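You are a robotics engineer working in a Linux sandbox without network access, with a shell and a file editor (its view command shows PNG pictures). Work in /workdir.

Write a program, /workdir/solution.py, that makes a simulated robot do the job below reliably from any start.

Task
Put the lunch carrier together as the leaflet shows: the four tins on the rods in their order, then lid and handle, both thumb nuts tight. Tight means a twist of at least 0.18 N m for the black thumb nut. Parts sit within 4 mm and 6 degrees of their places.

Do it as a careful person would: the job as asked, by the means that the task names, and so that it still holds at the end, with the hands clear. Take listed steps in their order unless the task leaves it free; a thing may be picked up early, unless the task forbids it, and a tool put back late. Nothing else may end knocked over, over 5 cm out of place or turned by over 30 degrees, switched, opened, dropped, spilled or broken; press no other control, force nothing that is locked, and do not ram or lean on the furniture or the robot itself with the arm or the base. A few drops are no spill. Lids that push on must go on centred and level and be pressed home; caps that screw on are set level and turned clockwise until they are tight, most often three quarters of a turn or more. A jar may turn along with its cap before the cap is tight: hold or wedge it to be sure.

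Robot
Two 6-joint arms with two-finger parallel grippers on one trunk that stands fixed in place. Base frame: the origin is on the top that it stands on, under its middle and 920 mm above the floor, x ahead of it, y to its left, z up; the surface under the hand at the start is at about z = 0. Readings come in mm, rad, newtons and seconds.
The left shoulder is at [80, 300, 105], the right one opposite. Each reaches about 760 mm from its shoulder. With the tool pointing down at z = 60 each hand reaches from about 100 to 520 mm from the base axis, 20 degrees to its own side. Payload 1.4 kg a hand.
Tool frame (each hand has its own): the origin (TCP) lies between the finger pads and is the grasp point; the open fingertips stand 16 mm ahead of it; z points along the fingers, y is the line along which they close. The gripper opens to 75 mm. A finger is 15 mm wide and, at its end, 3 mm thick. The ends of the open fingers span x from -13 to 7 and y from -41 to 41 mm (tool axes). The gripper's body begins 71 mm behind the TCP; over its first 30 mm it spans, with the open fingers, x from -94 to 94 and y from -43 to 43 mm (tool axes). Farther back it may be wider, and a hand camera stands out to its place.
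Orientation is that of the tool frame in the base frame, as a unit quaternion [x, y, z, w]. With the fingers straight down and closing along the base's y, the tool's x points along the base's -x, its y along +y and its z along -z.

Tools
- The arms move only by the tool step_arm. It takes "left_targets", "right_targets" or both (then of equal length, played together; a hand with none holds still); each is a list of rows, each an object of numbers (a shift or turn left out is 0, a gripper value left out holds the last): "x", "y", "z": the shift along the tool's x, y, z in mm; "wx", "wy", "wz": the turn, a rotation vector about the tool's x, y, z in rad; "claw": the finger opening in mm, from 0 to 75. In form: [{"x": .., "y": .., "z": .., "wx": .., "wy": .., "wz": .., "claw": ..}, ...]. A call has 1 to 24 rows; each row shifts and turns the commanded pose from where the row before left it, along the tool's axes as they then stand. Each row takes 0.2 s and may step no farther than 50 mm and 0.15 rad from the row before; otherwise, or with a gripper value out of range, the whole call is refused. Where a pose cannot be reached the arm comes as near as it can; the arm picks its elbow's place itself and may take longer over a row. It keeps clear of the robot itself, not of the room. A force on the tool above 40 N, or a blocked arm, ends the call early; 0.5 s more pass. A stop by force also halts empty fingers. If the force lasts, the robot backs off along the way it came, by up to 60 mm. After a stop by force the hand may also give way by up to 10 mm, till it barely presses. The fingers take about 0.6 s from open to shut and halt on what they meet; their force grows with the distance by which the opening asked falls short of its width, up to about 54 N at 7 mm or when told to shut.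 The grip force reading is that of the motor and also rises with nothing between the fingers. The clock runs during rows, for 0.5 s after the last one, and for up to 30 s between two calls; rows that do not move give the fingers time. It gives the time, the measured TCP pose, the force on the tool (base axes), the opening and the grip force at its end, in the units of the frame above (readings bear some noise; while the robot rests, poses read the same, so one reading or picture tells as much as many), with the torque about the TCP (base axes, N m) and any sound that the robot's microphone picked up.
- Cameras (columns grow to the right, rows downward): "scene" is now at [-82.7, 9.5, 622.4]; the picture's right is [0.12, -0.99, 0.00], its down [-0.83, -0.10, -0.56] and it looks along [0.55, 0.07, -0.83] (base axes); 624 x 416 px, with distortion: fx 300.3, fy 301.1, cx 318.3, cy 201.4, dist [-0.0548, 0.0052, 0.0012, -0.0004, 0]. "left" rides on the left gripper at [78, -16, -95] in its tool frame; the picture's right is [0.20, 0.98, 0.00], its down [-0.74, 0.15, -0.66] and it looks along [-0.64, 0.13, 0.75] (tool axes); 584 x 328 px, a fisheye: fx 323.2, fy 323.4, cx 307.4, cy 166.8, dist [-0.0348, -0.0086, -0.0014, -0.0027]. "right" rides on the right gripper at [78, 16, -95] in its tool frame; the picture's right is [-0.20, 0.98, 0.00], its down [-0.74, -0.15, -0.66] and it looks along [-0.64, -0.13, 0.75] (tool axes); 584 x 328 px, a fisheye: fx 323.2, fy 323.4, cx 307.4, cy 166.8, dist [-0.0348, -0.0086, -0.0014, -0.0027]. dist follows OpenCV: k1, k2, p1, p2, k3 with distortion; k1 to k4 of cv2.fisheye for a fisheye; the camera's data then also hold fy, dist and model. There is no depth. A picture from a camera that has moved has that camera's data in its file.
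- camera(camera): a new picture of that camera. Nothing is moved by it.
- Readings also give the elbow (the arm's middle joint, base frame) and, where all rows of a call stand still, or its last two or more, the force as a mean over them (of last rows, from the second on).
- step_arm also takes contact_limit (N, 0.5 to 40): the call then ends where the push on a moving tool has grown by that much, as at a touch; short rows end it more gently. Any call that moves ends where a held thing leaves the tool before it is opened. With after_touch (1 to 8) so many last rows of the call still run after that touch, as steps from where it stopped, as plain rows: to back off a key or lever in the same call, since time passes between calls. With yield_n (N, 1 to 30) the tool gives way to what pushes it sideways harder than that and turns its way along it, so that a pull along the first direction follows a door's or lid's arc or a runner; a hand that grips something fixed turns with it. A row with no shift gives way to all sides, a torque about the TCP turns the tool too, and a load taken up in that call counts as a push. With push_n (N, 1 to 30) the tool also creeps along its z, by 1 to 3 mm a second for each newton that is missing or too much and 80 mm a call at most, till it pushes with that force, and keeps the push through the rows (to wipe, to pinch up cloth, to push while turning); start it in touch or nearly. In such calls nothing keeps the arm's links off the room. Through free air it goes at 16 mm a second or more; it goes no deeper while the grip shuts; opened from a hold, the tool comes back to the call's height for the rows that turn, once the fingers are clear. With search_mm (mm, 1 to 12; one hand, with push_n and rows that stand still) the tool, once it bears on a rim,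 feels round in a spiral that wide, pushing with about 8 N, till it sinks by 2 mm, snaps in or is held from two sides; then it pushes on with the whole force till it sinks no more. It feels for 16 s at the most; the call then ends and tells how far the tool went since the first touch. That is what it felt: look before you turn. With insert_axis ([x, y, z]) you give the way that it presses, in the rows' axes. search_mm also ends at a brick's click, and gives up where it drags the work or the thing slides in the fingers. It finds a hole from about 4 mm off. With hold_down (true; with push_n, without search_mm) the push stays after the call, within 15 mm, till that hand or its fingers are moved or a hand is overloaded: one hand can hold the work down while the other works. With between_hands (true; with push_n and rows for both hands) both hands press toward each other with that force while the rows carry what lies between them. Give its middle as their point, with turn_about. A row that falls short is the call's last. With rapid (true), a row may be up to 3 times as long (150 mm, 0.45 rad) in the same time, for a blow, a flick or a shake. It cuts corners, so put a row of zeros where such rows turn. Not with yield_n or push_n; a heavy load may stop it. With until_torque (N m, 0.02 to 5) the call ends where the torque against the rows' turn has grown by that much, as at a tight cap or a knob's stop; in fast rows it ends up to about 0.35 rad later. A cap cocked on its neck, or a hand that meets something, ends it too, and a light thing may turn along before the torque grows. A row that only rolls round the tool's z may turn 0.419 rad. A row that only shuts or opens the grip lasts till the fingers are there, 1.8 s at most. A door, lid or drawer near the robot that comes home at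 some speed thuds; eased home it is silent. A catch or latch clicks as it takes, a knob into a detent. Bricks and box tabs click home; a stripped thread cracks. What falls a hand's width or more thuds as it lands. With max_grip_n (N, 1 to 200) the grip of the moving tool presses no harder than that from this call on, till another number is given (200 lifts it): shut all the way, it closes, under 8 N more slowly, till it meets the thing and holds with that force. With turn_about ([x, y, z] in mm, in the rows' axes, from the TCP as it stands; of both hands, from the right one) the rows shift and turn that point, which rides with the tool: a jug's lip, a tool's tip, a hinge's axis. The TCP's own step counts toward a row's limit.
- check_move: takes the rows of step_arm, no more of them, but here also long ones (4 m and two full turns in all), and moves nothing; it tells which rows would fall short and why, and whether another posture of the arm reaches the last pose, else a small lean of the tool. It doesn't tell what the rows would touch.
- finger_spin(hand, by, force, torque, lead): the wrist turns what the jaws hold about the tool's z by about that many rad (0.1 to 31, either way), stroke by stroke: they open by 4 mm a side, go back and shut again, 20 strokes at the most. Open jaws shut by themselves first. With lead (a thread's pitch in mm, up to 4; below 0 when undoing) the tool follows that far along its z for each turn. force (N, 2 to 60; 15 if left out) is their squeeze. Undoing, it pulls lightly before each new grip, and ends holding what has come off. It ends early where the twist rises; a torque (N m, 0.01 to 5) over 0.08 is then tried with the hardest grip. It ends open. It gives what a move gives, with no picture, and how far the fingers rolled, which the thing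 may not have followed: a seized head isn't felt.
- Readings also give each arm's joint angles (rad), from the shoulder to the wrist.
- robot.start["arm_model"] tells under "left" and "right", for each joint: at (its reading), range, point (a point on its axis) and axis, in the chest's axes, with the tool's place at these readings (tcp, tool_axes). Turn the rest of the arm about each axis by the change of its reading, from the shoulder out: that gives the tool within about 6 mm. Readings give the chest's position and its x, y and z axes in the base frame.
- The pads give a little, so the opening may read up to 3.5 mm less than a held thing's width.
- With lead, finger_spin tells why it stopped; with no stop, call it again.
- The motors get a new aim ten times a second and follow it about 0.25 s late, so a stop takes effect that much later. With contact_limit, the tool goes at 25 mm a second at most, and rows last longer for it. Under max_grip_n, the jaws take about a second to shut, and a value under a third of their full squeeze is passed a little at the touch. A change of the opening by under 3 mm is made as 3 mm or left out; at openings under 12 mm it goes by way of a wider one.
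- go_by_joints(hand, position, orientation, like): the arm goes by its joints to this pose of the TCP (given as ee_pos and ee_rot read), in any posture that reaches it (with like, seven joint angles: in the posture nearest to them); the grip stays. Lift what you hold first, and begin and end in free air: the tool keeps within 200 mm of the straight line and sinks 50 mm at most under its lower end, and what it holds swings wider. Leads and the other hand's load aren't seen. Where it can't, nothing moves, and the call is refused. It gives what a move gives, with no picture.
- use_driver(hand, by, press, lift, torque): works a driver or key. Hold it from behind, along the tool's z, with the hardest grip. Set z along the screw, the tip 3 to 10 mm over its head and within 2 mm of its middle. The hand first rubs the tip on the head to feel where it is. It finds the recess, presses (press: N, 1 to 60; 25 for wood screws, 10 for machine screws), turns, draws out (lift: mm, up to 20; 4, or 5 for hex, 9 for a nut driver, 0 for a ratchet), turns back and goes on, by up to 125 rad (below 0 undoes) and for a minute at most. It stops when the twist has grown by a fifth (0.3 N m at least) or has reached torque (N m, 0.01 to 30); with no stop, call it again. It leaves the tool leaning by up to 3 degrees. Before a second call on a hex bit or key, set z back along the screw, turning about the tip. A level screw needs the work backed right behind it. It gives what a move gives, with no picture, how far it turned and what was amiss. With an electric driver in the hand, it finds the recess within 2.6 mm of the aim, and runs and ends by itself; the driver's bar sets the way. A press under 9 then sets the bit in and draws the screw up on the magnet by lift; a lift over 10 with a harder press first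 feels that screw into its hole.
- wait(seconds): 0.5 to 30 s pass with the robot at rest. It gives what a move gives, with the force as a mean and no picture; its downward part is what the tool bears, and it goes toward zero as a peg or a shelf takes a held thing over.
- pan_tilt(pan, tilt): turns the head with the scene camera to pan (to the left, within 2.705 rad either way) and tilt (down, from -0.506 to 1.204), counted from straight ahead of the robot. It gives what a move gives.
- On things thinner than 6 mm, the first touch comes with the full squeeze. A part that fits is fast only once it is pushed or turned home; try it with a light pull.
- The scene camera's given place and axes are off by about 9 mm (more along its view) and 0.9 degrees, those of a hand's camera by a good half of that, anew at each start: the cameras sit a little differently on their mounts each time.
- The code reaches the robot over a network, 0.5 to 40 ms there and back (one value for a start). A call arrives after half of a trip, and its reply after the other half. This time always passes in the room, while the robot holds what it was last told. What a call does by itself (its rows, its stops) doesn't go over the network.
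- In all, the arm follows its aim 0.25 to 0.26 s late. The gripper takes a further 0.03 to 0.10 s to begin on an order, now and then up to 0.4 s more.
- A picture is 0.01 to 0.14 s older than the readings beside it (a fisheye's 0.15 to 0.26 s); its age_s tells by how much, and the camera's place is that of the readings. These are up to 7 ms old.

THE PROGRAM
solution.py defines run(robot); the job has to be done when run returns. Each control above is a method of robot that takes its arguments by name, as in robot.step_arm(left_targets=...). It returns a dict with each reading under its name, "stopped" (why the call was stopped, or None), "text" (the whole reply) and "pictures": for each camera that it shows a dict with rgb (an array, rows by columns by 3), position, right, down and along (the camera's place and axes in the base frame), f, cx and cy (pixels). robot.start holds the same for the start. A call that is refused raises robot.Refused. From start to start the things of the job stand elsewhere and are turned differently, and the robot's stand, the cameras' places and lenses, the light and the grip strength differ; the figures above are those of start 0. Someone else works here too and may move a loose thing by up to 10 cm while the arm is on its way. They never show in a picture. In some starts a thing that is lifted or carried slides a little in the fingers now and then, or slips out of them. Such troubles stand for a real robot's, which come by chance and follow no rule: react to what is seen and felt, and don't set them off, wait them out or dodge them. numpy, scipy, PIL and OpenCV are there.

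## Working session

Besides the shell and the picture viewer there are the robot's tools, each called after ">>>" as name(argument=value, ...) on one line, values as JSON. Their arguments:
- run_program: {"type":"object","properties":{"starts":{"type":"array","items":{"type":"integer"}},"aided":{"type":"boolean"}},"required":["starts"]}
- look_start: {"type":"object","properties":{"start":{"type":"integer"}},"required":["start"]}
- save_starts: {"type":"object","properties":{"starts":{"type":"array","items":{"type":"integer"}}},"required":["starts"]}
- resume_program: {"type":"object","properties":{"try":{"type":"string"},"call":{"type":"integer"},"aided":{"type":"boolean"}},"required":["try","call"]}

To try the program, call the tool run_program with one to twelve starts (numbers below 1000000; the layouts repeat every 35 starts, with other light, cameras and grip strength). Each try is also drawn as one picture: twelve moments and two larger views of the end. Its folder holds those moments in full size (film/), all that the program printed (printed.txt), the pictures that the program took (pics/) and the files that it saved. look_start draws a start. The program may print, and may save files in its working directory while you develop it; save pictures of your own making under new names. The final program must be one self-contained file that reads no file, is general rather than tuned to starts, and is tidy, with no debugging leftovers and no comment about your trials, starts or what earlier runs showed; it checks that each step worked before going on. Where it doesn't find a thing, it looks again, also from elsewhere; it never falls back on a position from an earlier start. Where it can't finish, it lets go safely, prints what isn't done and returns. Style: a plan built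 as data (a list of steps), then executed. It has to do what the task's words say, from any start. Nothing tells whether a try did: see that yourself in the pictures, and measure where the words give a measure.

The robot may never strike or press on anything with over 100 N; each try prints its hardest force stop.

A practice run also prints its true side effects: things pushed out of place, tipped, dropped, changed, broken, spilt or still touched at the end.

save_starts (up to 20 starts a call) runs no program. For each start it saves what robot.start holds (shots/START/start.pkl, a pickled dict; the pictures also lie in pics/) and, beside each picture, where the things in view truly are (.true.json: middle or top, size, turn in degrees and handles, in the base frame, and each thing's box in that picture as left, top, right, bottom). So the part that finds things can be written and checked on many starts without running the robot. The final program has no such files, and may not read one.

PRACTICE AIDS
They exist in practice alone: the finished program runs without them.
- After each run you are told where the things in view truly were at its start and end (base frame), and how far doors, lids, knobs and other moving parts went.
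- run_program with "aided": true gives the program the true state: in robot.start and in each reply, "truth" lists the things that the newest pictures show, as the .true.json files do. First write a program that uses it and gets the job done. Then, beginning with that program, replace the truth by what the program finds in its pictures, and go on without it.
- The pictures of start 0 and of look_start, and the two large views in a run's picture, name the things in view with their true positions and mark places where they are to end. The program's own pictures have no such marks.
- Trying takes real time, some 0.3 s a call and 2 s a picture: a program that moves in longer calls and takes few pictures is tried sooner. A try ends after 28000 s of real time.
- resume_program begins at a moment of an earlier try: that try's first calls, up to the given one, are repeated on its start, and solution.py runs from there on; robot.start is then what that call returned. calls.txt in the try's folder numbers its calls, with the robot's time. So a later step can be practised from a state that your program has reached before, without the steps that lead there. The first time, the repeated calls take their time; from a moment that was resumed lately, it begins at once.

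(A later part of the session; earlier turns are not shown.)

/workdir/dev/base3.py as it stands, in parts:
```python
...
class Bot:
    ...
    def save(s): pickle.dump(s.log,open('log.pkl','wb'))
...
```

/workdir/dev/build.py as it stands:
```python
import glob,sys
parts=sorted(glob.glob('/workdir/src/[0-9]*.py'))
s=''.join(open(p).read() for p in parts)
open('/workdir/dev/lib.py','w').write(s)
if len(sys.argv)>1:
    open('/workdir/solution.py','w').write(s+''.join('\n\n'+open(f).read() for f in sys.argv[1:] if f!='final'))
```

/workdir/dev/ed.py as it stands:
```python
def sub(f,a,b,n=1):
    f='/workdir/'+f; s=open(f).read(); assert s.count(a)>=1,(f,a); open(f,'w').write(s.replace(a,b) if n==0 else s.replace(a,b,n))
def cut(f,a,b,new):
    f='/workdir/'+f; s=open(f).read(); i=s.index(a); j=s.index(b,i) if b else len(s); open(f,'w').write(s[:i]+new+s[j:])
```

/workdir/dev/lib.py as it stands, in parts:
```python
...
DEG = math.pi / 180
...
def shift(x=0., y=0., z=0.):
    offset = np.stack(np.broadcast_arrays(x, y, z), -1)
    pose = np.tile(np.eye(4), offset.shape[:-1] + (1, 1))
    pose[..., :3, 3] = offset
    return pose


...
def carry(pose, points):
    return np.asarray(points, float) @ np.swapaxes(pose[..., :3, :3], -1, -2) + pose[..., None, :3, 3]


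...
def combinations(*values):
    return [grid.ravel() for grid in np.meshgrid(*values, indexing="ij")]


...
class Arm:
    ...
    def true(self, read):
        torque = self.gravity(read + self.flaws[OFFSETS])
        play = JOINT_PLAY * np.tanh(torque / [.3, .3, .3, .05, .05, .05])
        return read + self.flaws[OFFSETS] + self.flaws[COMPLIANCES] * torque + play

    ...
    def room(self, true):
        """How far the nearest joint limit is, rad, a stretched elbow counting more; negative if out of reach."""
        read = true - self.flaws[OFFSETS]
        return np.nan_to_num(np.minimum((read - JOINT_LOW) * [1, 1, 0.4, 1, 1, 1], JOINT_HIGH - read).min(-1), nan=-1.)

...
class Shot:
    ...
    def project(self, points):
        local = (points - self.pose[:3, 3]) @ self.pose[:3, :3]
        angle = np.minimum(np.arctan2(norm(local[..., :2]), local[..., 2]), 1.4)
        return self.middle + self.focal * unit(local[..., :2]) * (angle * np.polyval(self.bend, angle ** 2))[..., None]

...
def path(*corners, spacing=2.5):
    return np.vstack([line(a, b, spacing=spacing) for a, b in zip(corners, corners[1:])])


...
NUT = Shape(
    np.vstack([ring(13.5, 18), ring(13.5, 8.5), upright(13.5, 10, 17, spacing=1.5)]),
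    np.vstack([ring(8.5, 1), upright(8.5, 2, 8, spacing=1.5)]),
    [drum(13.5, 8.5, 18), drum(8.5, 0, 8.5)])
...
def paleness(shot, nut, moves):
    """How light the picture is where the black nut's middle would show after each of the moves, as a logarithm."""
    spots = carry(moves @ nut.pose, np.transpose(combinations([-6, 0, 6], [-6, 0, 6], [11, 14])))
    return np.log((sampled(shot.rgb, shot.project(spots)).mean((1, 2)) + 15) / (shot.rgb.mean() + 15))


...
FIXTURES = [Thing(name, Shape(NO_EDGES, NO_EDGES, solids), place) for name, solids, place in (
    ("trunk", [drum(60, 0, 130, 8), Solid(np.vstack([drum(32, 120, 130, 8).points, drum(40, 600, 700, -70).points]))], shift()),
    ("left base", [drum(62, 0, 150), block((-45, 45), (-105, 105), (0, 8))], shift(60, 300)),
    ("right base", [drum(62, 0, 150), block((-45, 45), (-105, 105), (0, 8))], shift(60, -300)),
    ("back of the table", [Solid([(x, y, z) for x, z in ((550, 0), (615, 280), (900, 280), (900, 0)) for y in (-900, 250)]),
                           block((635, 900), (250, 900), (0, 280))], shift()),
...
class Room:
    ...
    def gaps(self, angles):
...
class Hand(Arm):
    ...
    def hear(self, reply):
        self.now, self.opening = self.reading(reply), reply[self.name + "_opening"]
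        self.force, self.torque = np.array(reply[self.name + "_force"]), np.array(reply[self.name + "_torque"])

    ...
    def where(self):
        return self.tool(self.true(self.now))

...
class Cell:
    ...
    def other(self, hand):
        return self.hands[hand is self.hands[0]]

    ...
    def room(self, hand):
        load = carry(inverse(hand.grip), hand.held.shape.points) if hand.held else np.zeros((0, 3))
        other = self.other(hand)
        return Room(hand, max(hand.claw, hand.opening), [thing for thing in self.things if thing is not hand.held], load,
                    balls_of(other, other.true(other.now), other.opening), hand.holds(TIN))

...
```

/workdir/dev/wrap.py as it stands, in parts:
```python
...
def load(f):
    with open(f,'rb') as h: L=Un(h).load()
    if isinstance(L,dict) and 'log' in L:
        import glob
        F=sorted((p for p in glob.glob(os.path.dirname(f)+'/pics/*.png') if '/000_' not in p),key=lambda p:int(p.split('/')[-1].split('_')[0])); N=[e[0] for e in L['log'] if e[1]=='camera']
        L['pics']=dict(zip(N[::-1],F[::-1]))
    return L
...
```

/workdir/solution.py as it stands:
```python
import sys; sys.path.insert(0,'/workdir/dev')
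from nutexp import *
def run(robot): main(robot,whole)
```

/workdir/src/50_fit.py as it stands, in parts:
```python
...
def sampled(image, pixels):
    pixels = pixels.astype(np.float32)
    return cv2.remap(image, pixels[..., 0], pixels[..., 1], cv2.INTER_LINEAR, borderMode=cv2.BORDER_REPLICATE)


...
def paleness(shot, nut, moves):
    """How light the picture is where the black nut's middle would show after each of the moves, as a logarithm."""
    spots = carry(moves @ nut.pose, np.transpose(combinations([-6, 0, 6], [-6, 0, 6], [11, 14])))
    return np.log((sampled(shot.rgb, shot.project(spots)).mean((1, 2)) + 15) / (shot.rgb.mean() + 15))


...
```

```bash
cd /workdir; export OMP_NUM_THREADS=1; grep -vE "^   fit" runs/028_start90/printed.txt | head -24 | cut -c1-220; grep -E "carrier \(" runs/028_start90/printed.txt | cut -c1-90; cat > dev/t55.py <<'E'
from wrap import *
import glob,re
run,a,b=sys.argv[1],int(sys.argv[2]),int(sys.argv[3])
d='/workdir/runs/'+run
L=load(d+'/log.pkl')['log']
cks=sorted(int(re.findall(r'ck_(\d+)',f)[0]) for f in glob.glob(d+'/ck_*.pkl'))
cell=load(d+'/ck_%d.pkl'%max(c for c in cks if c<a))
np.set_printoptions(precision=0,suppress=True,linewidth=200)
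print(['self','other','table']+[t.name[:6] for t in cell.things+FIXTURES])
for n,name,kw,r,st in L:
    if a<=n<=b and name!='camera':
        for h in cell.hands: h.hear(r)
        for h in cell.hands:
            if any(k.startswith(h.name) for k in kw):
                print(n,h.name[0],h.where()[:3,3],'q',h.now/DEG,'other',cell.other(h).now/DEG,'gaps',cell.room(h).gaps(h.true(h.now)[None])[0])
E
python3 dev/t55.py 028_start90 296 301;  python3 dev/t55.py 028_start90 367 374; python3 dev/t55.py 028_start30 638 645
```

```text
Done: find the parts
== checkpoint 64 find the parts t=136 real=325 cpu=51 mem=377
   [297] ['right hand out of reach, approached as far as the arm can: row 5 (row 5: the arm would meet the other arm; short by 4.0 mm and 0.0 rad)', 'the right forearm leant on something, up to 5 N']
Could not stand the frame within reach of both hands: the right arm stopped on its way: out of reach
   [298] ['the right forearm leant on something, up to 5 N']
   [299] ['the right forearm leant on something, up to 6 N']
   [300] ['right hand out of reach, approached as far as the arm can: row 4 (row 4: the arm would meet the other arm; short by 9.0 mm and 0.035 rad)', 'the right forearm leant on something, up to 9 N']
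Could not stand the frame within reach of both hands: the right arm stopped on its way: out of reach
   [301] ['the right forearm leant on something, up to 4 N']
   [368] ['the right forearm leant on something, up to 6 N']
   [370] ['the right forearm leant on something, up to 8 N']
Done: stand the frame within reach of both hands
== checkpoint 444 stand the frame within reach of both hands t=1013 real=1246 cpu=179 mem=377
Done: put the blue tin on the rods
== checkpoint 597 put the blue tin on the rods t=1338 real=1731 cpu=213 mem=583
Done: put the white tin on the rods
== checkpoint 680 put the white tin on the rods t=1498 real=1972 cpu=226 mem=583
Done: put the red tin on the rods
== checkpoint 780 put the red tin on the rods t=1689 real=2304 cpu=241 mem=595
   [882] ["left hand out of reach, approached as far as the arm can: row 1 (row 1: the arm can't take that pose from this posture; short by 0.0 mm and 0.052 rad)"]
Done: put the green tin on the rods
== checkpoint 886 put the green tin on the rods t=1885 real=2622 cpu=258 mem=595
Done: put the lid on the rods
== checkpoint 964 put the lid on the rods t=2031 real=2812 cpu=269 mem=595
   fit#2 [141] carrier (302.8 287.0 1.5 yaw -143.58 tilt 0.00) moved [ 0.  -0.   7.2] [ 1.
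   fit#21 [218] carrier (300.1 203.2 1.4 yaw 161.72 tilt 0.00) moved [-0.   0.  -0.3] [-3.
   fit#40 [295] carrier (306.5 281.7 1.8 yaw -139.08 tilt 0.00) moved [ 0.  -0.   5.7] [ 4
   fit#57 [366] carrier (306.3 281.7 1.9 yaw -139.04 tilt 0.00) moved [-0. -0.  0.] [-0.2 
   fit#76 [444] carrier (370.9 251.5 2.1 yaw -94.37 tilt 0.00) moved [ 0.   0.  -2.4] [-1.
   fit#171 [1145] carrier (369.0 253.4 1.2 yaw -99.76 tilt 0.43) moved [-0.1 -0.4 -2.4] [-
   fit#172 [1148] carrier (370.0 254.5 1.2 yaw -99.85 tilt 0.56) moved [ 0.2 -0.1 -0.1] [0
   fit#173 [1153] carrier (367.6 257.9 1.6 yaw -98.04 tilt 0.30) moved [ 0.1 -0.3 -0.7] [-
   fit#174 [1156] carrier (366.8 259.5 2.1 yaw -97.97 tilt 0.26) moved [0.2 0.4 0.1] [-0.8
   fit#175 [1162] carrier (364.6 255.8 1.9 yaw -99.55 tilt 0.60) moved [ 0.   0.6 -0.1] [-
   fit#176 [1163] carrier (368.8 258.9 2.5 yaw -98.83 tilt 0.68) moved [0.6 0.2 0.6] [-0.4
   fit#177 [1168] carrier (365.4 262.1 2.0 yaw -105.13 tilt 0.53) moved [ 0.1  0.5 -2.1] [
   fit#178 [1169] carrier (368.2 263.1 2.0 yaw -106.46 tilt 1.00) moved [ 0.6  0.8 -3.4] [
   fit#179 [1174] carrier (364.8 260.4 2.1 yaw -101.55 tilt 0.46) moved [ 0.2  0.4 -0.7] [
   fit#180 [1175] carrier (366.7 260.3 2.0 yaw -100.14 tilt 0.27) moved [ 0.2 -0.2  0.7] [
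   fit#181 [1180] carrier (365.3 259.2 2.0 yaw -100.59 tilt 0.62) moved [ 0.   0.6 -0.6] [
   fit#182 [1181] carrier (368.6 259.9 2.1 yaw -101.14 tilt 0.35) moved [ 0.3  0.1 -1.1] [
   fit#183 [1186] carrier (365.9 262.9 2.1 yaw -103.00 tilt 0.70) moved [ 0.1  0.7 -0.2] [
   fit#184 [1187] carrier (369.5 262.0 1.5 yaw -105.73 tilt 0.56) moved [ 0.3  0.5 -2.9] [
   fit#185 [1192] carrier (364.7 260.7 2.1 yaw -101.35 tilt 0.48) moved [ 0.   0.5 -1.2] [
   fit#186 [1193] carrier (366.3 263.4 2.1 yaw -100.95 tilt 0.81) moved [ 0.8  0.1 -0.8] [
   fit#187 [1198] carrier (366.2 262.5 2.0 yaw -103.13 tilt 0.56) moved [-0.   0.6 -0.5] [
   fit#188 [1199] carrier (369.4 262.5 1.6 yaw -106.52 tilt 0.97) moved [ 0.4  0.9 -3.9] [
   fit#189 [1204] carrier (364.1 263.7 1.7 yaw -103.29 tilt 0.59) moved [ 0.1  0.6 -2.3] [
   fit#190 [1205] carrier (367.7 263.4 2.2 yaw -101.56 tilt 0.72) moved [ 0.7 -0.2 -0.5] [
   fit#191 [1210] carrier (364.5 262.3 2.0 yaw -101.39 tilt 0.49) moved [ 0.1  0.5 -0.3] [
   fit#192 [1211] carrier (366.4 262.4 2.0 yaw -101.78 tilt 0.47) moved [ 0.5  0.1 -0.7] [
   fit#193 [1216] carrier (367.4 264.0 2.1 yaw -103.78 tilt 0.37) moved [ 0.1  0.4 -0.8] [
   fit#194 [1217] carrier (370.7 263.8 2.0 yaw -105.95 tilt 0.48) moved [ 0.4  0.3 -3. ] [
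   fit#195 [1222] carrier (366.4 264.5 2.0 yaw -103.55 tilt 0.29) moved [ 0.1  0.3 -0.8] [
   fit#196 [1223] carrier (368.8 265.0 1.9 yaw -106.04 tilt 0.73) moved [ 0.6  0.5 -3.3] [
   fit#197 [1228] carrier (367.0 265.2 2.2 yaw -103.89 tilt 0.28) moved [ 0.1  0.3 -0.7] [
   fit#198 [1229] carrier (369.1 264.9 1.8 yaw -105.50 tilt 0.36) moved [ 0.4  0.1 -2.3] [
   fit#199 [1234] carrier (365.9 267.5 1.8 yaw -105.28 tilt 0.45) moved [ 0.1  0.4 -1.3] [
   fit#200 [1235] carrier (369.2 267.5 1.9 yaw -105.73 tilt 0.79) moved [ 0.8 -0.2 -1.7] [
   fit#201 [1249] carrier (363.1 268.1 0.9 yaw -105.45 tilt 0.16) moved [ 0.1  0.1 -0.4] [
   fit#202 [1252] carrier (363.4 268.7 1.0 yaw -105.59 tilt 0.42) moved [ 0.1  0.2 -0.1] [
   fit#203 [1257] carrier (368.4 271.2 2.3 yaw -105.80 tilt 0.21) moved [ 0.2 -0.  -0.8] [
   fit#204 [1260] carrier (367.0 273.1 2.6 yaw -105.69 tilt 0.45) moved [0.2 0.1 0.1] [-1.
   fit#205 [1264] carrier (365.1 268.2 2.0 yaw -105.56 tilt 0.24) moved [-0.1  0.2  0.3] [
   fit#206 [1265] carrier (367.1 269.8 2.1 yaw -105.50 tilt 0.39) moved [0.4 0.1 0.3] [ 1.
   fit#207 [1270] carrier (365.1 268.2 2.1 yaw -106.22 tilt 0.11) moved [ 0.   0.1 -0.7] [
   fit#208 [1271] carrier (365.9 269.7 1.8 yaw -104.70 tilt 0.26) moved [ 0.2 -0.2  0.8] [
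   fit#209 [1276] carrier (366.2 269.5 2.0 yaw -105.87 tilt 0.20) moved [-0.   0.2 -0.3] [
   fit#210 [1277] carrier (367.7 270.8 2.0 yaw -104.62 tilt 0.23) moved [ 0.2 -0.1  1. ] [
   fit#211 [1282] carrier (366.9 272.7 1.8 yaw -106.25 tilt 0.55) moved [0.3 0.4 0.3] [-0.
   fit#212 [1283] carrier (371.4 272.8 2.1 yaw -107.53 tilt 0.44) moved [ 0.4  0.1 -0.9] [
   fit#213 [1288] carrier (367.5 271.7 2.1 yaw -106.21 tilt 0.44) moved [-0.1  0.4  0. ] [
   fit#214 [1289] carrier (371.5 276.8 2.8 yaw -106.12 tilt 0.80) moved [ 0.8 -0.1  0.1] [
   fit#215 [1294] carrier (369.1 269.5 2.2 yaw -106.54 tilt 0.42) moved [-0.1  0.4  0.3] [
   fit#216 [1295] carrier (370.6 270.9 1.8 yaw -107.70 tilt 0.25) moved [ 0.2  0.1 -0.8] [
   fit#217 [1300] carrier (367.6 272.1 2.2 yaw -105.78 tilt 0.40) moved [-0.   0.4  0.5] [
   fit#218 [1301] carrier (370.1 274.8 2.5 yaw -105.77 tilt 0.48) moved [0.5 0.1 0.5] [ 3.
   fit#219 [1306] carrier (366.6 271.5 1.8 yaw -106.53 tilt 0.68) moved [0.2 0.6 0.2] [-0.
   fit#220 [1307] carrier (370.5 272.2 2.2 yaw -108.35 tilt 0.71) moved [ 0.6  0.3 -1.6] [
   fit#221 [1312] carrier (367.6 272.2 2.3 yaw -106.13 tilt 0.39) moved [-0.1  0.4 -0. ] [
   fit#222 [1313] carrier (368.9 277.0 2.5 yaw -105.12 tilt 0.48) moved [ 0.5 -0.   1. ] [
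   fit#223 [1318] carrier (369.2 270.0 2.1 yaw -107.00 tilt 0.34) moved [0.  0.3 0.3] [ 2.
   fit#224 [1319] carrier (371.7 272.1 1.9 yaw -107.83 tilt 0.31) moved [ 0.3 -0.1 -0.6] [
   fit#225 [1324] carrier (368.1 271.1 2.1 yaw -106.63 tilt 0.37) moved [0.  0.4 0.1] [ 1.
   fit#226 [1325] carrier (370.1 273.4 2.4 yaw -106.55 tilt 0.34) moved [0.3 0.  0.2] [ 3.
   fit#227 [1330] carrier (367.0 271.2 2.1 yaw -105.91 tilt 0.35) moved [0.1 0.3 0.1] [ 0.
   fit#228 [1331] carrier (369.2 273.6 2.2 yaw -106.09 tilt 0.30) moved [ 0.3 -0.1 -0. ] [
   fit#229 [1336] carrier (367.5 270.8 2.1 yaw -106.77 tilt 0.45) moved [ 0.   0.5 -0.1] [
   fit#230 [1337] carrier (369.8 272.9 2.5 yaw -106.71 tilt 0.27) moved [ 0.3 -0.1 -0.1] [
   fit#231 [1342] carrier (366.5 271.0 2.2 yaw -105.88 tilt 0.50) moved [-0.1  0.5  0.4] [
   fit#232 [1343] carrier (368.9 274.9 2.5 yaw -105.26 tilt 0.44) moved [ 0.4 -0.1  1. ] [
   fit#233 [1348] carrier (366.2 270.5 1.9 yaw -106.76 tilt 0.73) moved [ 0.1  0.7 -0. ] [
   fit#234 [1349] carrier (369.5 276.3 2.8 yaw -107.36 tilt 0.92) moved [ 0.9  0.3 -0.6] [
   fit#235 [1354] carrier (365.8 269.4 2.2 yaw -106.47 tilt 0.60) moved [-0.1  0.6 -0.1] [
   fit#236 [1355] carrier (367.8 274.0 2.6 yaw -105.71 tilt 0.49) moved [ 0.5 -0.1  0.7] [
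   fit#237 [1360] carrier (365.4 271.1 2.1 yaw -106.87 tilt 0.49) moved [-0.   0.5 -0.6] [
   fit#238 [1361] carrier (366.5 273.6 2.3 yaw -105.47 tilt 0.34) moved [0.3 0.2 0.8] [-0.
   fit#239 [1366] carrier (364.4 272.9 1.9 yaw -107.45 tilt 0.77) moved [ 0.2  0.7 -0.9] [
   fit#240 [1367] carrier (367.2 274.9 2.1 yaw -106.19 tilt 0.18) moved [ 0.2 -0.   0.4] [
   fit#241 [1372] carrier (366.3 270.8 2.2 yaw -108.06 tilt 0.55) moved [-0.   0.5 -0.7] [
   fit#242 [1373] carrier (368.0 274.4 2.4 yaw -107.27 tilt 0.36) moved [0.3 0.1 0.1] [ 1.
   fit#243 [1378] carrier (364.8 271.4 2.0 yaw -107.14 tilt 0.62) moved [-0.   0.6 -0.7] [
   fit#244 [1379] carrier (365.4 275.2 2.2 yaw -106.30 tilt 0.58) moved [0.4 0.4 0.1] [-0.
   fit#245 [1387] carrier (363.7 271.4 2.3 yaw -106.65 tilt 0.56) moved [ 0.   0.6 -0.1] [
   fit#246 [1388] carrier (364.5 273.9 2.0 yaw -106.43 tilt 0.62) moved [0.3 0.6 0.2] [-1.
   fit#247 [1396] carrier (366.2 270.7 1.7 yaw -107.20 tilt 0.29) moved [-0.3  0.1 -0.5] [
   fit#248 [1397] carrier (366.5 274.9 2.7 yaw -106.47 tilt 0.12) moved [0.1 0.1 0.3] [ 0.
   fit#249 [1405] carrier (363.1 269.8 2.4 yaw -107.11 tilt 0.62) moved [-0.1  0.6 -0.4] [
   fit#250 [1406] carrier (365.8 274.2 2.5 yaw -106.29 tilt 0.12) moved [ 0.1 -0.1  0.5] [
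   fit#251 [1414] carrier (364.2 270.8 2.2 yaw -107.41 tilt 0.45) moved [ 0.   0.5 -0.4] [
   fit#252 [1415] carrier (367.2 273.8 2.7 yaw -106.63 tilt 0.24) moved [-0.1 -0.2  0.4] [
   fit#253 [1423] carrier (364.0 270.5 2.2 yaw -107.56 tilt 0.58) moved [-0.   0.6 -0.7] [
   fit#254 [1424] carrier (366.4 273.6 2.2 yaw -105.16 tilt 0.61) moved [ 0.2 -0.6  1.7] [
   fit#255 [1432] carrier (363.9 272.0 2.2 yaw -106.96 tilt 0.63) moved [-0.1  0.6 -0. ] [
   fit#256 [1433] carrier (367.0 271.4 1.6 yaw -108.08 tilt 0.35) moved [ 0.3 -0.1 -1.1] [
   fit#257 [1441] carrier (367.0 273.3 2.0 yaw -105.73 tilt 0.71) moved [-0.1  0.7  0.4] [
   fit#258 [1442] carrier (369.8 275.6 2.2 yaw -105.00 tilt 0.37) moved [0.3 0.1 1.1] [ 1.
   fit#259 [1450] carrier (368.7 272.1 1.7 yaw -107.12 tilt 0.59) moved [0.3 0.5 0.3] [ 1.
   fit#260 [1451] carrier (373.9 269.4 1.3 yaw -108.33 tilt 0.13) moved [ 0.1 -0.1 -0.9] [
   fit#261 [1459] carrier (368.5 273.2 2.0 yaw -104.66 tilt 0.54) moved [-0.   0.5  1.6] [
   fit#262 [1460] carrier (373.9 276.1 2.5 yaw -106.01 tilt 0.76) moved [ 0.6 -0.4  0.3] [
   fit#263 [1468] carrier (370.4 270.3 2.0 yaw -106.39 tilt 0.48) moved [-0.1  0.5  0.6] [
   fit#264 [1469] carrier (374.1 272.8 2.2 yaw -107.30 tilt 0.36) moved [ 0.3 -0.2 -0.4] [
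   fit#265 [1477] carrier (368.5 270.6 2.2 yaw -105.81 tilt 0.41) moved [0.  0.4 0.9] [ 0.
   fit#266 [1478] carrier (372.7 273.9 2.6 yaw -106.62 tilt 0.76) moved [ 0.6 -0.4  0.1] [
   fit#267 [1486] carrier (367.3 270.9 2.0 yaw -105.82 tilt 0.39) moved [0.  0.4 0.4] [ 0.
   fit#268 [1487] carrier (370.1 273.3 2.1 yaw -105.74 tilt 0.46) moved [ 0.4 -0.2  0.5] [
   fit#269 [1495] carrier (366.2 270.4 2.1 yaw -105.50 tilt 0.49) moved [-0.   0.5  1. ] [
   fit#270 [1496] carrier (368.6 273.2 2.1 yaw -105.60 tilt 0.39) moved [ 0.4 -0.   0.9] [
   fit#271 [1504] carrier (366.1 270.3 2.1 yaw -105.93 tilt 0.51) moved [-0.   0.5 -0. ] [
   fit#272 [1505] carrier (368.5 273.8 2.1 yaw -105.08 tilt 0.47) moved [ 0.4 -0.2  0.8] [
   fit#273 [1513] carrier (365.3 270.5 1.8 yaw -105.67 tilt 0.56) moved [-0.1  0.6  0.6] [
   fit#274 [1514] carrier (367.7 272.9 2.1 yaw -105.81 tilt 0.56) moved [0.5 0.2 0.5] [ 1.
   fit#275 [1522] carrier (366.2 270.9 2.2 yaw -106.35 tilt 0.45) moved [-0.1  0.4 -0.1] [
   fit#276 [1523] carrier (367.9 274.0 2.3 yaw -105.44 tilt 0.26) moved [ 0.3 -0.   0.8] [
   fit#277 [1531] carrier (365.8 270.7 2.1 yaw -106.55 tilt 0.47) moved [-0.1  0.5 -0.2] [
   fit#278 [1532] carrier (367.2 274.7 2.5 yaw -105.47 tilt 0.49) moved [0.5 0.1 0.9] [ 0.
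   fit#279 [1540] carrier (365.5 270.8 2.2 yaw -106.29 tilt 0.45) moved [-0.   0.4  0.3] [
   fit#280 [1541] carrier (366.7 273.4 2.2 yaw -105.32 tilt 0.34) moved [0.3 0.1 1.3] [-0.
   fit#281 [1549] carrier (365.6 271.7 2.3 yaw -106.74 tilt 0.59) moved [-0.1  0.6 -0.1] [
   fit#282 [1550] carrier (367.9 275.3 2.4 yaw -106.11 tilt 0.51) moved [ 0.5 -0.   0.5] [
   fit#283 [1558] carrier (364.3 270.6 2.1 yaw -106.48 tilt 0.75) moved [-0.1  0.7  0.2] [
   fit#284 [1559] carrier (366.4 275.0 2.6 yaw -105.77 tilt 0.44) moved [0.4 0.2 0.9] [ 0.
   fit#285 [1567] carrier (365.2 270.7 2.1 yaw -106.86 tilt 0.55) moved [-0.   0.6  0. ] [
   fit#286 [1568] carrier (366.2 274.7 2.5 yaw -105.93 tilt 0.64) moved [0.6 0.3 0.9] [-0.
   fit#287 [1576] carrier (365.0 270.6 2.2 yaw -106.21 tilt 0.53) moved [-0.   0.5  0.2] [
   fit#288 [1577] carrier (366.7 274.6 2.5 yaw -105.61 tilt 0.38) moved [0.4 0.1 0.8] [ 0.
   fit#289 [1585] carrier (365.6 270.3 2.1 yaw -106.77 tilt 0.60) moved [0.  0.6 0.1] [-1.
   fit#290 [1586] carrier (367.7 274.5 2.7 yaw -106.24 tilt 0.51) moved [0.5 0.  0.7] [ 0.
   fit#291 [1594] carrier (365.1 270.8 2.1 yaw -106.47 tilt 0.63) moved [0.  0.6 0.5] [-1.
   fit#292 [1595] carrier (366.5 275.0 2.4 yaw -105.82 tilt 0.68) moved [0.6 0.2 1.2] [ 0.
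   fit#293 [1603] carrier (365.1 271.1 2.2 yaw -106.24 tilt 0.53) moved [0.1 0.5 0.5] [-1.
   fit#294 [1604] carrier (365.9 274.9 2.2 yaw -105.64 tilt 0.66) moved [0.6 0.2 1.1] [-0.
   fit#295 [1612] carrier (365.4 271.3 2.2 yaw -106.66 tilt 0.51) moved [0.1 0.5 0.3] [-0.
   fit#296 [1613] carrier (366.6 274.1 1.8 yaw -106.50 tilt 0.56) moved [0.5 0.2 0.5] [ 0.
   fit#297 [1621] carrier (364.9 271.2 1.9 yaw -106.79 tilt 0.57) moved [0.1 0.6 0.2] [-1.
   fit#298 [1622] carrier (366.4 274.8 2.1 yaw -106.39 tilt 0.59) moved [ 0.6 -0.1  0.6] [
   fit#299 [1631] carrier (365.0 270.9 1.7 yaw -106.94 tilt 0.51) moved [0.1 0.5 0.3] [-1.
   fit#300 [1632] carrier (365.9 275.0 2.1 yaw -106.82 tilt 0.53) moved [ 0.5 -0.1  0.4] [
   fit#301 [1640] carrier (364.8 271.1 2.1 yaw -106.66 tilt 0.50) moved [0.1 0.5 0.4] [-1.
   fit#302 [1641] carrier (363.9 274.6 2.6 yaw -107.31 tilt 0.69) moved [ 0.6  0.4 -0.3] [
   fit#303 [1649] carrier (364.1 270.8 1.9 yaw -106.46 tilt 0.66) moved [-0.1  0.6  0.6] [
   fit#304 [1650] carrier (363.9 273.6 2.2 yaw -107.51 tilt 0.72) moved [ 0.5  0.6 -0.5] [
   fit#305 [1658] carrier (363.8 271.2 1.7 yaw -106.86 tilt 0.71) moved [-0.1  0.7  0.2] [
   fit#306 [1659] carrier (365.0 273.7 2.5 yaw -107.93 tilt 0.77) moved [ 0.6  0.5 -0.9] [
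   fit#307 [1666] carrier (364.3 271.2 2.0 yaw -106.48 tilt 0.55) moved [-0.   0.6  0.3] [
   fit#308 [1667] carrier (365.1 274.2 2.8 yaw -106.91 tilt 0.36) moved [ 0.3  0.2 -0.1] [
['self', 'other', 'table', 'blue t', 'white ', 'red ti', 'green ', 'lid', 'frame', 'handle', 'first ', 'second', 'tray', 'tray', 'trunk', 'left b', 'right ', 'back o', 'ends o']
296 r [270. 129. 204.] q [ 75.  32.  55.  69. -48.  51.] other [ 50. -25.  88.  72.   0.   0.] gaps [40. 40. 40. 40. 40. 40. 40. 40. 40. 40. 40. 40. 40. 40. 40. 40. 40. 40. 40.]
297 r [199. 217. 140.] q [ 86.  50.  41.  70. -55.  62.] other [ 50. -25.  88.  72.   0.   0.] gaps [ 40. -38.  40.  40.  40.  40.  40.  40.  -4.  40.  40.  40.  40.  40.  10.  10.  40.  40.  40.]
298 r [200. 217. 140.] q [ 86.  50.  40.  70. -55.  62.] other [ 50. -25.  88.  72.   0.   0.] gaps [ 40. -38.  40.  40.  40.  40.  40.  40.  -4.  40.  40.  40.  40.  40.  10.  10.  40.  40.  40.]
299 r [200. 217. 140.] q [ 86.  50.  40.  70. -55.  62.] other [ 50. -25.  88.  72.   0.   0.] gaps [ 40. -38.  40.  40.  40.  40.  40.  40.  -1.  40.  40.  40.  40.  40.  10.  10.  40.  40.  40.]
300 r [209. 197. 226.] q [ 84.  37.  45.  66. -52.  56.] other [ 50. -25.  88.  72.   0.   0.] gaps [40. -1. 40. 40. 40. 40. 40. 40.  9. 40. 40. 40. 40. 40. 27. 40. 40. 40. 40.]
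301 r [209. 198. 227.] q [ 84.  37.  45.  66. -52.  56.] other [ 50. -25.  88.  72.   0.   0.] gaps [40. -1. 40. 40. 40. 40. 40. 40.  9. 40. 40. 40. 40. 40. 27. 40. 40. 40. 40.]
['self', 'other', 'table', 'blue t', 'white ', 'red ti', 'green ', 'lid', 'frame', 'handle', 'first ', 'second', 'tray', 'tray', 'trunk', 'left b', 'right ', 'back o', 'ends o']
367 r [305. 127. 244.] q [ 71.  30.  51.  66. -48.  54.] other [ 50. -25.  88.  72.   0.   0.] gaps [40. 40. 40. 40. 40. 40. 40. 40. 40. 40. 40. 40. 40. 40. 40. 40. 40. 40. 40.]
368 r [200. 217. 140.] q [ 86.  50.  41.  69. -55.  62.] other [ 50. -25.  88.  72.   0.   0.] gaps [ 40. -38.  40.  40.  40.  40.  40.  40.  -4.  40.  40.  40.  40.  40.  10.  10.  40.  40.  40.]
370 r [225. 227. 120.] q [ 83.  50.  46.  60. -53.  56.] other [ 50. -25.  88.  72.   0.   0.] gaps [ 40. -13.  40.  40.  40.  40.  40.  40. -17.  40.  40.  40.  40.  40.  24.   8.  40.  40.  40.]
371 r [225. 226. 117.] q [ 83.  50.  47.  59. -53.  56.] other [ 50. -25.  88.  72.   0.   0.] gaps [ 40. -14.  40.  40.  40.  40.  40.  40. -17.  40.  40.  40.  40.  40.  24.   9.  40.  40.  40.]
373 r [251. 230. 104.] q [ 80.  49.  52.  50. -52.  52.] other [ 50. -25.  88.  72.   0.   0.] gaps [ 40.   6.  40.  40.  40.  40.  40.  40. -18.  40.  40.  40.  40.  40.  36.  18.  40.  40.  40.]
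374 r [250. 230. 104.] q [ 80.  49.  51.  50. -52.  52.] other [ 50. -25.  88.  72.   0.   0.] gaps [ 40.   6.  40.  40.  40.  40.  40.  40. -18.  40.  40.  40.  40.  40.  36.  18.  40.  40.  40.]
['self', 'other', 'table', 'blue t', 'white ', 'red ti', 'green ', 'lid', 'frame', 'handle', 'first ', 'second', 'tray', 'tray', 'trunk', 'left b', 'right ', 'back o', 'ends o']
638 l [315. -68. 198.] q [-67.  20.  71.  64.  42. -72.] other [-50. -25.  88.  73.  -0.  -0.] gaps [40. 40. 40. 40. 40. 40. 40. 40. 40. 40. 40. 40. 40. 40. 40. 40. 40. 40. 40.]
639 l [ 208. -146.   62.] q [-83.  38.  71.  62.  45. -85.] other [-50. -25.  88.  73.  -0.  -0.] gaps [40. 12. 40. 40. 40. 40. 40. 40. 40. 40. 40. 37. 35. 40. 34. 40. 35. 40. 40.]
641 l [ 231. -146.   45.] q [-81.  39.  74.  56.  45. -81.] other [-50. -25.  88.  73.  -0.   0.] gaps [40. 34. 30. 40. 40. 40. 40. 40. 40. 40. 31. 12. 21. 40. 40. 40. 29. 40. 40.]
642 l [ 231. -144.   40.] q [-81.  39.  75.  55.  45. -81.] other [-50. -25.  88.  73.  -0.   0.] gaps [40. 34. 25. 40. 40. 40. 40. 40. 40. 40. 32. 12. 16. 40. 40. 40. 27. 40. 40.]
644 l [ 231. -144.   40.] q [-81.  39.  75.  55.  45. -81.] other [-50. -25.  88.  73.  -0.  -0.] gaps [40. 34. 25. 40. 40. 40. 40. 40. 40. 40. 32. 12. 16. 40. 40. 40. 28. 40. 40.]
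645 l [ 231. -144.   40.] q [-81.  39.  75.  55.  45. -81.] other [-50. -25.  88.  73.  -0.  -0.] gaps [40. 34. 25. 40. 40. 40. 40. 40. 40. 40. 32. 11. 15. 40. 40. 40. 28. 40. 40.]
```

```bash
cd /workdir; export OMP_NUM_THREADS=1; cat > dev/t56.py <<'E'
from wrap import *
import glob
from PIL import Image
rows=[]; ims=[]
for d in sorted(glob.glob('runs/02[58]_start*')):
    if not os.path.exists(d+'/log.pkl'): continue
    L=load(d+'/log.pkl')
    for k,f in enumerate(L['fits']):
        for t,after,sup in zip(f['loose'],f['after'],f['support']):
            if t.shape is NUT and len(f['shots'])<=4 and f['shots'][-1].number in L['pics'] and sup[0]>0.3:
                s=f['shots'][-1]; s.rgb=np.array(Image.open(L['pics'][s.number]).convert('RGB')); s.pose=f['cams'][-1]; t.pose=after
                p=paleness(s,t,shift()[None])[0]; rows.append((d[5:],f['n'],len(f['loose']),round(sup[0],2),round(p,2),round(s.rgb.mean())))
                if p>-0.15:
                    u,v=s.project(after[None,:3,3]+[0,0,10])[0].astype(int); ims.append(np.pad(s.rgb,((80,80),(80,80),(0,0)))[v:v+160,u:u+160])
P=np.array([r[4] for r in rows]); print(len(P),np.percentile(P,[5,25,50,75,90,95,100])); print([r for r in rows if r[4]>-0.15])
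ims=ims[:16]; ims+=[ims[0]*0]*(-len(ims)%8); Image.fromarray(np.vstack([np.hstack(ims[i:i+8]) for i in range(0,len(ims),8)])).save('dev/m1.png')
E
python3 dev/t56.py
```

```text
142 [-1.24 -1.07 -0.77 -0.61 -0.54 -0.47  0.2 ]
[('025_start8', 769, 1, np.float64(0.48), np.float64(0.03), 96), ('025_start8', 772, 1, np.float64(0.48), np.float64(-0.1), 97), ('028_start15', 734, 1, np.float64(0.46), np.float64(-0.04), 95), ('028_start30', 570, 1, np.float64(0.47), np.float64(0.2), 93), ('028_start30', 715, 1, np.float64(0.47), np.float64(-0.1), 87)]
```

View /workdir/dev/m1.png

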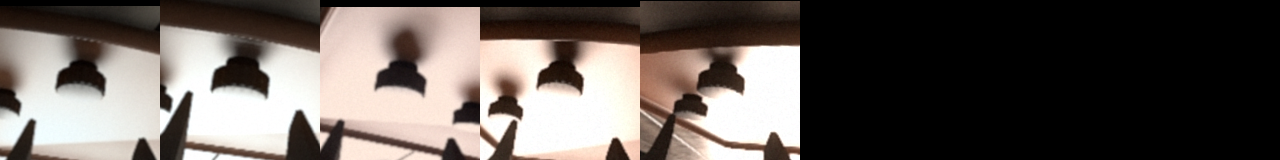

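```bash
cd /workdir; export OMP_NUM_THREADS=1; PYTHONPATH=dev python3 - <<'E'
from ed import *
sub('src/50_fit.py','''    """How light the picture is where the black nut's middle would show after each of the moves, as a logarithm."""
    spots = carry(moves @ nut.pose, np.transpose(combinations([-6, 0, 6], [-6, 0, 6], [11, 14])))
    return np.log((sampled(shot.rgb, shot.project(spots)).mean((1, 2)) + 15) / (shot.rgb.mean() + 15))
''','''    """How light the picture is where the black nut would show after each move, as a logarithm; its top may glare."""
    spots = carry(moves @ nut.pose, np.transpose(combinations([-6, 0, 6], [-6, 0, 6], [6, 10, 14])))
    darker = np.sort(sampled(shot.rgb, shot.project(spots)).mean(2))[:, :18]
    return np.log((darker.mean(1) + 15) / (shot.rgb.mean() + 15))
''')
E
python3 dev/build.py; sed -i 's/ and sup\[0\]>0.3:/:/; s/p>-0.15/p>-0.4/; s/r\[4\]>-0.15/r[4]>-0.4 or r[3]<0.3/' dev/t56.py; python3 dev/t56.py | sed 's/np.float64//g'
```

```text
144 [-1.62 -1.27 -1.12 -0.85 -0.75 -0.68  0.01]
[('028_start15', 664, 1, (0.26), (0.01), 77), ('028_start32', 567, 1, (0.05), (-0.27), 120)]
```

```bash
cd /workdir; export OMP_NUM_THREADS=1; awk '/Done: stand the frame/{f=1} f{print} /Done: put the blue/{exit}' runs/028_start32/printed.txt | cut -c1-170 | grep -vE "white|red tin|green|lid|handle|nut|tray" | head -30; for s in 21 28; do grep -B2 -A1 "Could not" runs/028_start$s/printed.txt | cut -c1-170; done
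```

```text
Done: stand the frame within reach of both hands
== checkpoint 142 stand the frame within reach of both hands t=323 real=581 cpu=85 mem=410
   fit#19 [144] blue tin (530.8 414.8 4.6 yaw 76.46 tilt 0.18) moved [-0.  -0.2  0.2] [-0.5 -0.7 -0.2] sup 0.61 0.45 0.57  
   fit#20 [147] blue tin (530.1 414.4 5.1 yaw 76.73 tilt 0.25) moved [0.3 0.3 0.3] [-0.8 -0.4  0.5] sup 0.55 0.41 0.51  
   fit#21 [165] blue tin (318.7 33.9 235.3 yaw -54.73 tilt 1.41) moved [ 0.5 -1.  -3.9] [ 2.2 -1.9 -4.3] sup 0.60 0.58 0.59  [-4.4  5.8 43.5 -4.8 -5.5 41.1]
   fit#21 [165] frame (315.1 37.6 1.7 yaw 129.34 tilt 0.00) moved [-0. -0. -0.] [ 0.2  0.3 -0.1] sup 0.79 0.70 0.74  
   fit#22 [174] blue tin (315.1 38.2 199.6 yaw -50.92 tilt 0.35) moved [ 0.2 -0.3 -0.5] [ 0.3  0.2 -0.5] sup 0.64 0.61 0.63  [ 0.2  0.4  6.8  0.2 -0.2  6.6]
   fit#22 [174] frame (315.1 38.0 1.6 yaw 129.29 tilt 0.00) moved [ 0.  0. -0.] [ 0.   0.4 -0.1] sup 0.78 0.72 0.75  
   fit#23 [184] blue tin (316.1 37.9 180.4 yaw -50.35 tilt 0.08) moved [-0.  -0.3 -0.1] [ 0.9 -0.3 -0.1] sup 0.63 0.61 0.63  [ -0.6  -0.3 -11.7  -0.6   0.7 -11.9]
   fit#23 [184] frame (315.9 38.5 0.9 yaw 129.29 tilt 0.00) moved [ 0. -0. -0.] [ 0.8  0.5 -0.7] sup 0.76 0.77 0.77  
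   fit#24 [198] blue tin (315.5 33.8 6.9 yaw -51.64 tilt 0.29) moved [-0.  -0.3 -1.3] [-0.3 -2.  -0. ] sup 0.57 0.44 0.54  
   fit#25 [200] blue tin (316.4 33.2 6.5 yaw -52.49 tilt 0.41) moved [ 0.1 -0.1 -0.8] [ 0.8 -0.6 -0.4] sup 0.66 0.34 0.59  
Could not put the blue tin on the rods: the blue tin doesn't sit in its place
   fit#26 [267] carrier (314.7 37.4 2.2 yaw 129.48 tilt 0.00) moved [0.  0.  0.2] [-1.3 -1.1  1.3] sup 0.60 0.69 0.67  
   fit#27 [267] blue tin (314.5 37.7 5.9 yaw -50.03 tilt 0.00) moved [-0.  -0.   2.4] [-2.6  4.9 -0. ] sup 0.69 0.61 0.66  
   fit#28 [267] blue tin (315.1 37.9 5.8 yaw -50.05 tilt 0.48) moved [-0.  -0.1  2.4] [-2.1  5.  -0.2] sup 0.69 0.60 0.66  
Done: put the blue tin on the rods
   fit#29 [228] white tin (157.8 76.4 2.5 yaw 37.97 tilt 0.18) moved [ 0.   0.  -0.1] [ 0.3 -0.1 -0.1] sup 0.59 0.51 0.57  
   fit#30 [233] white tin (157.7 77.0 1.6 yaw 23.01 tilt 0.14) moved [ -0.2   0.2 -14.9] [-0.4  0.6 -1.4] sup 0.14 0.20 0.16 NO 
Could not put the white tin on the rods: the white tin is not where it was
   fit#31 [300] carrier (315.5 100.3 0.3 yaw 130.15 tilt 0.00) moved [ 0.  -0.  -0.2] [-0.7  0.3 -0. ] sup 0.63 0.61 0.62  
== checkpoint 461 put the green tin on the rods t=1005 real=1494 cpu=152 mem=630
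   fit#53 [464] lid (450.3 -264.6 3.8 yaw 81.51 tilt 0.13) moved [ 0.1 -0.1  0.8] [-0.9 -0.6  0.2] sup 0.08 0.07 0.07 NO 
Could not put the lid on the rods: the lid is not where it was
   fit#54 [530] carrier (333.4 93.6 1.3 yaw 127.92 tilt 0.00) moved [0.  0.  0.5] [ 0.8 -1.5  0.9] sup 0.54 0.57 0.55  
```

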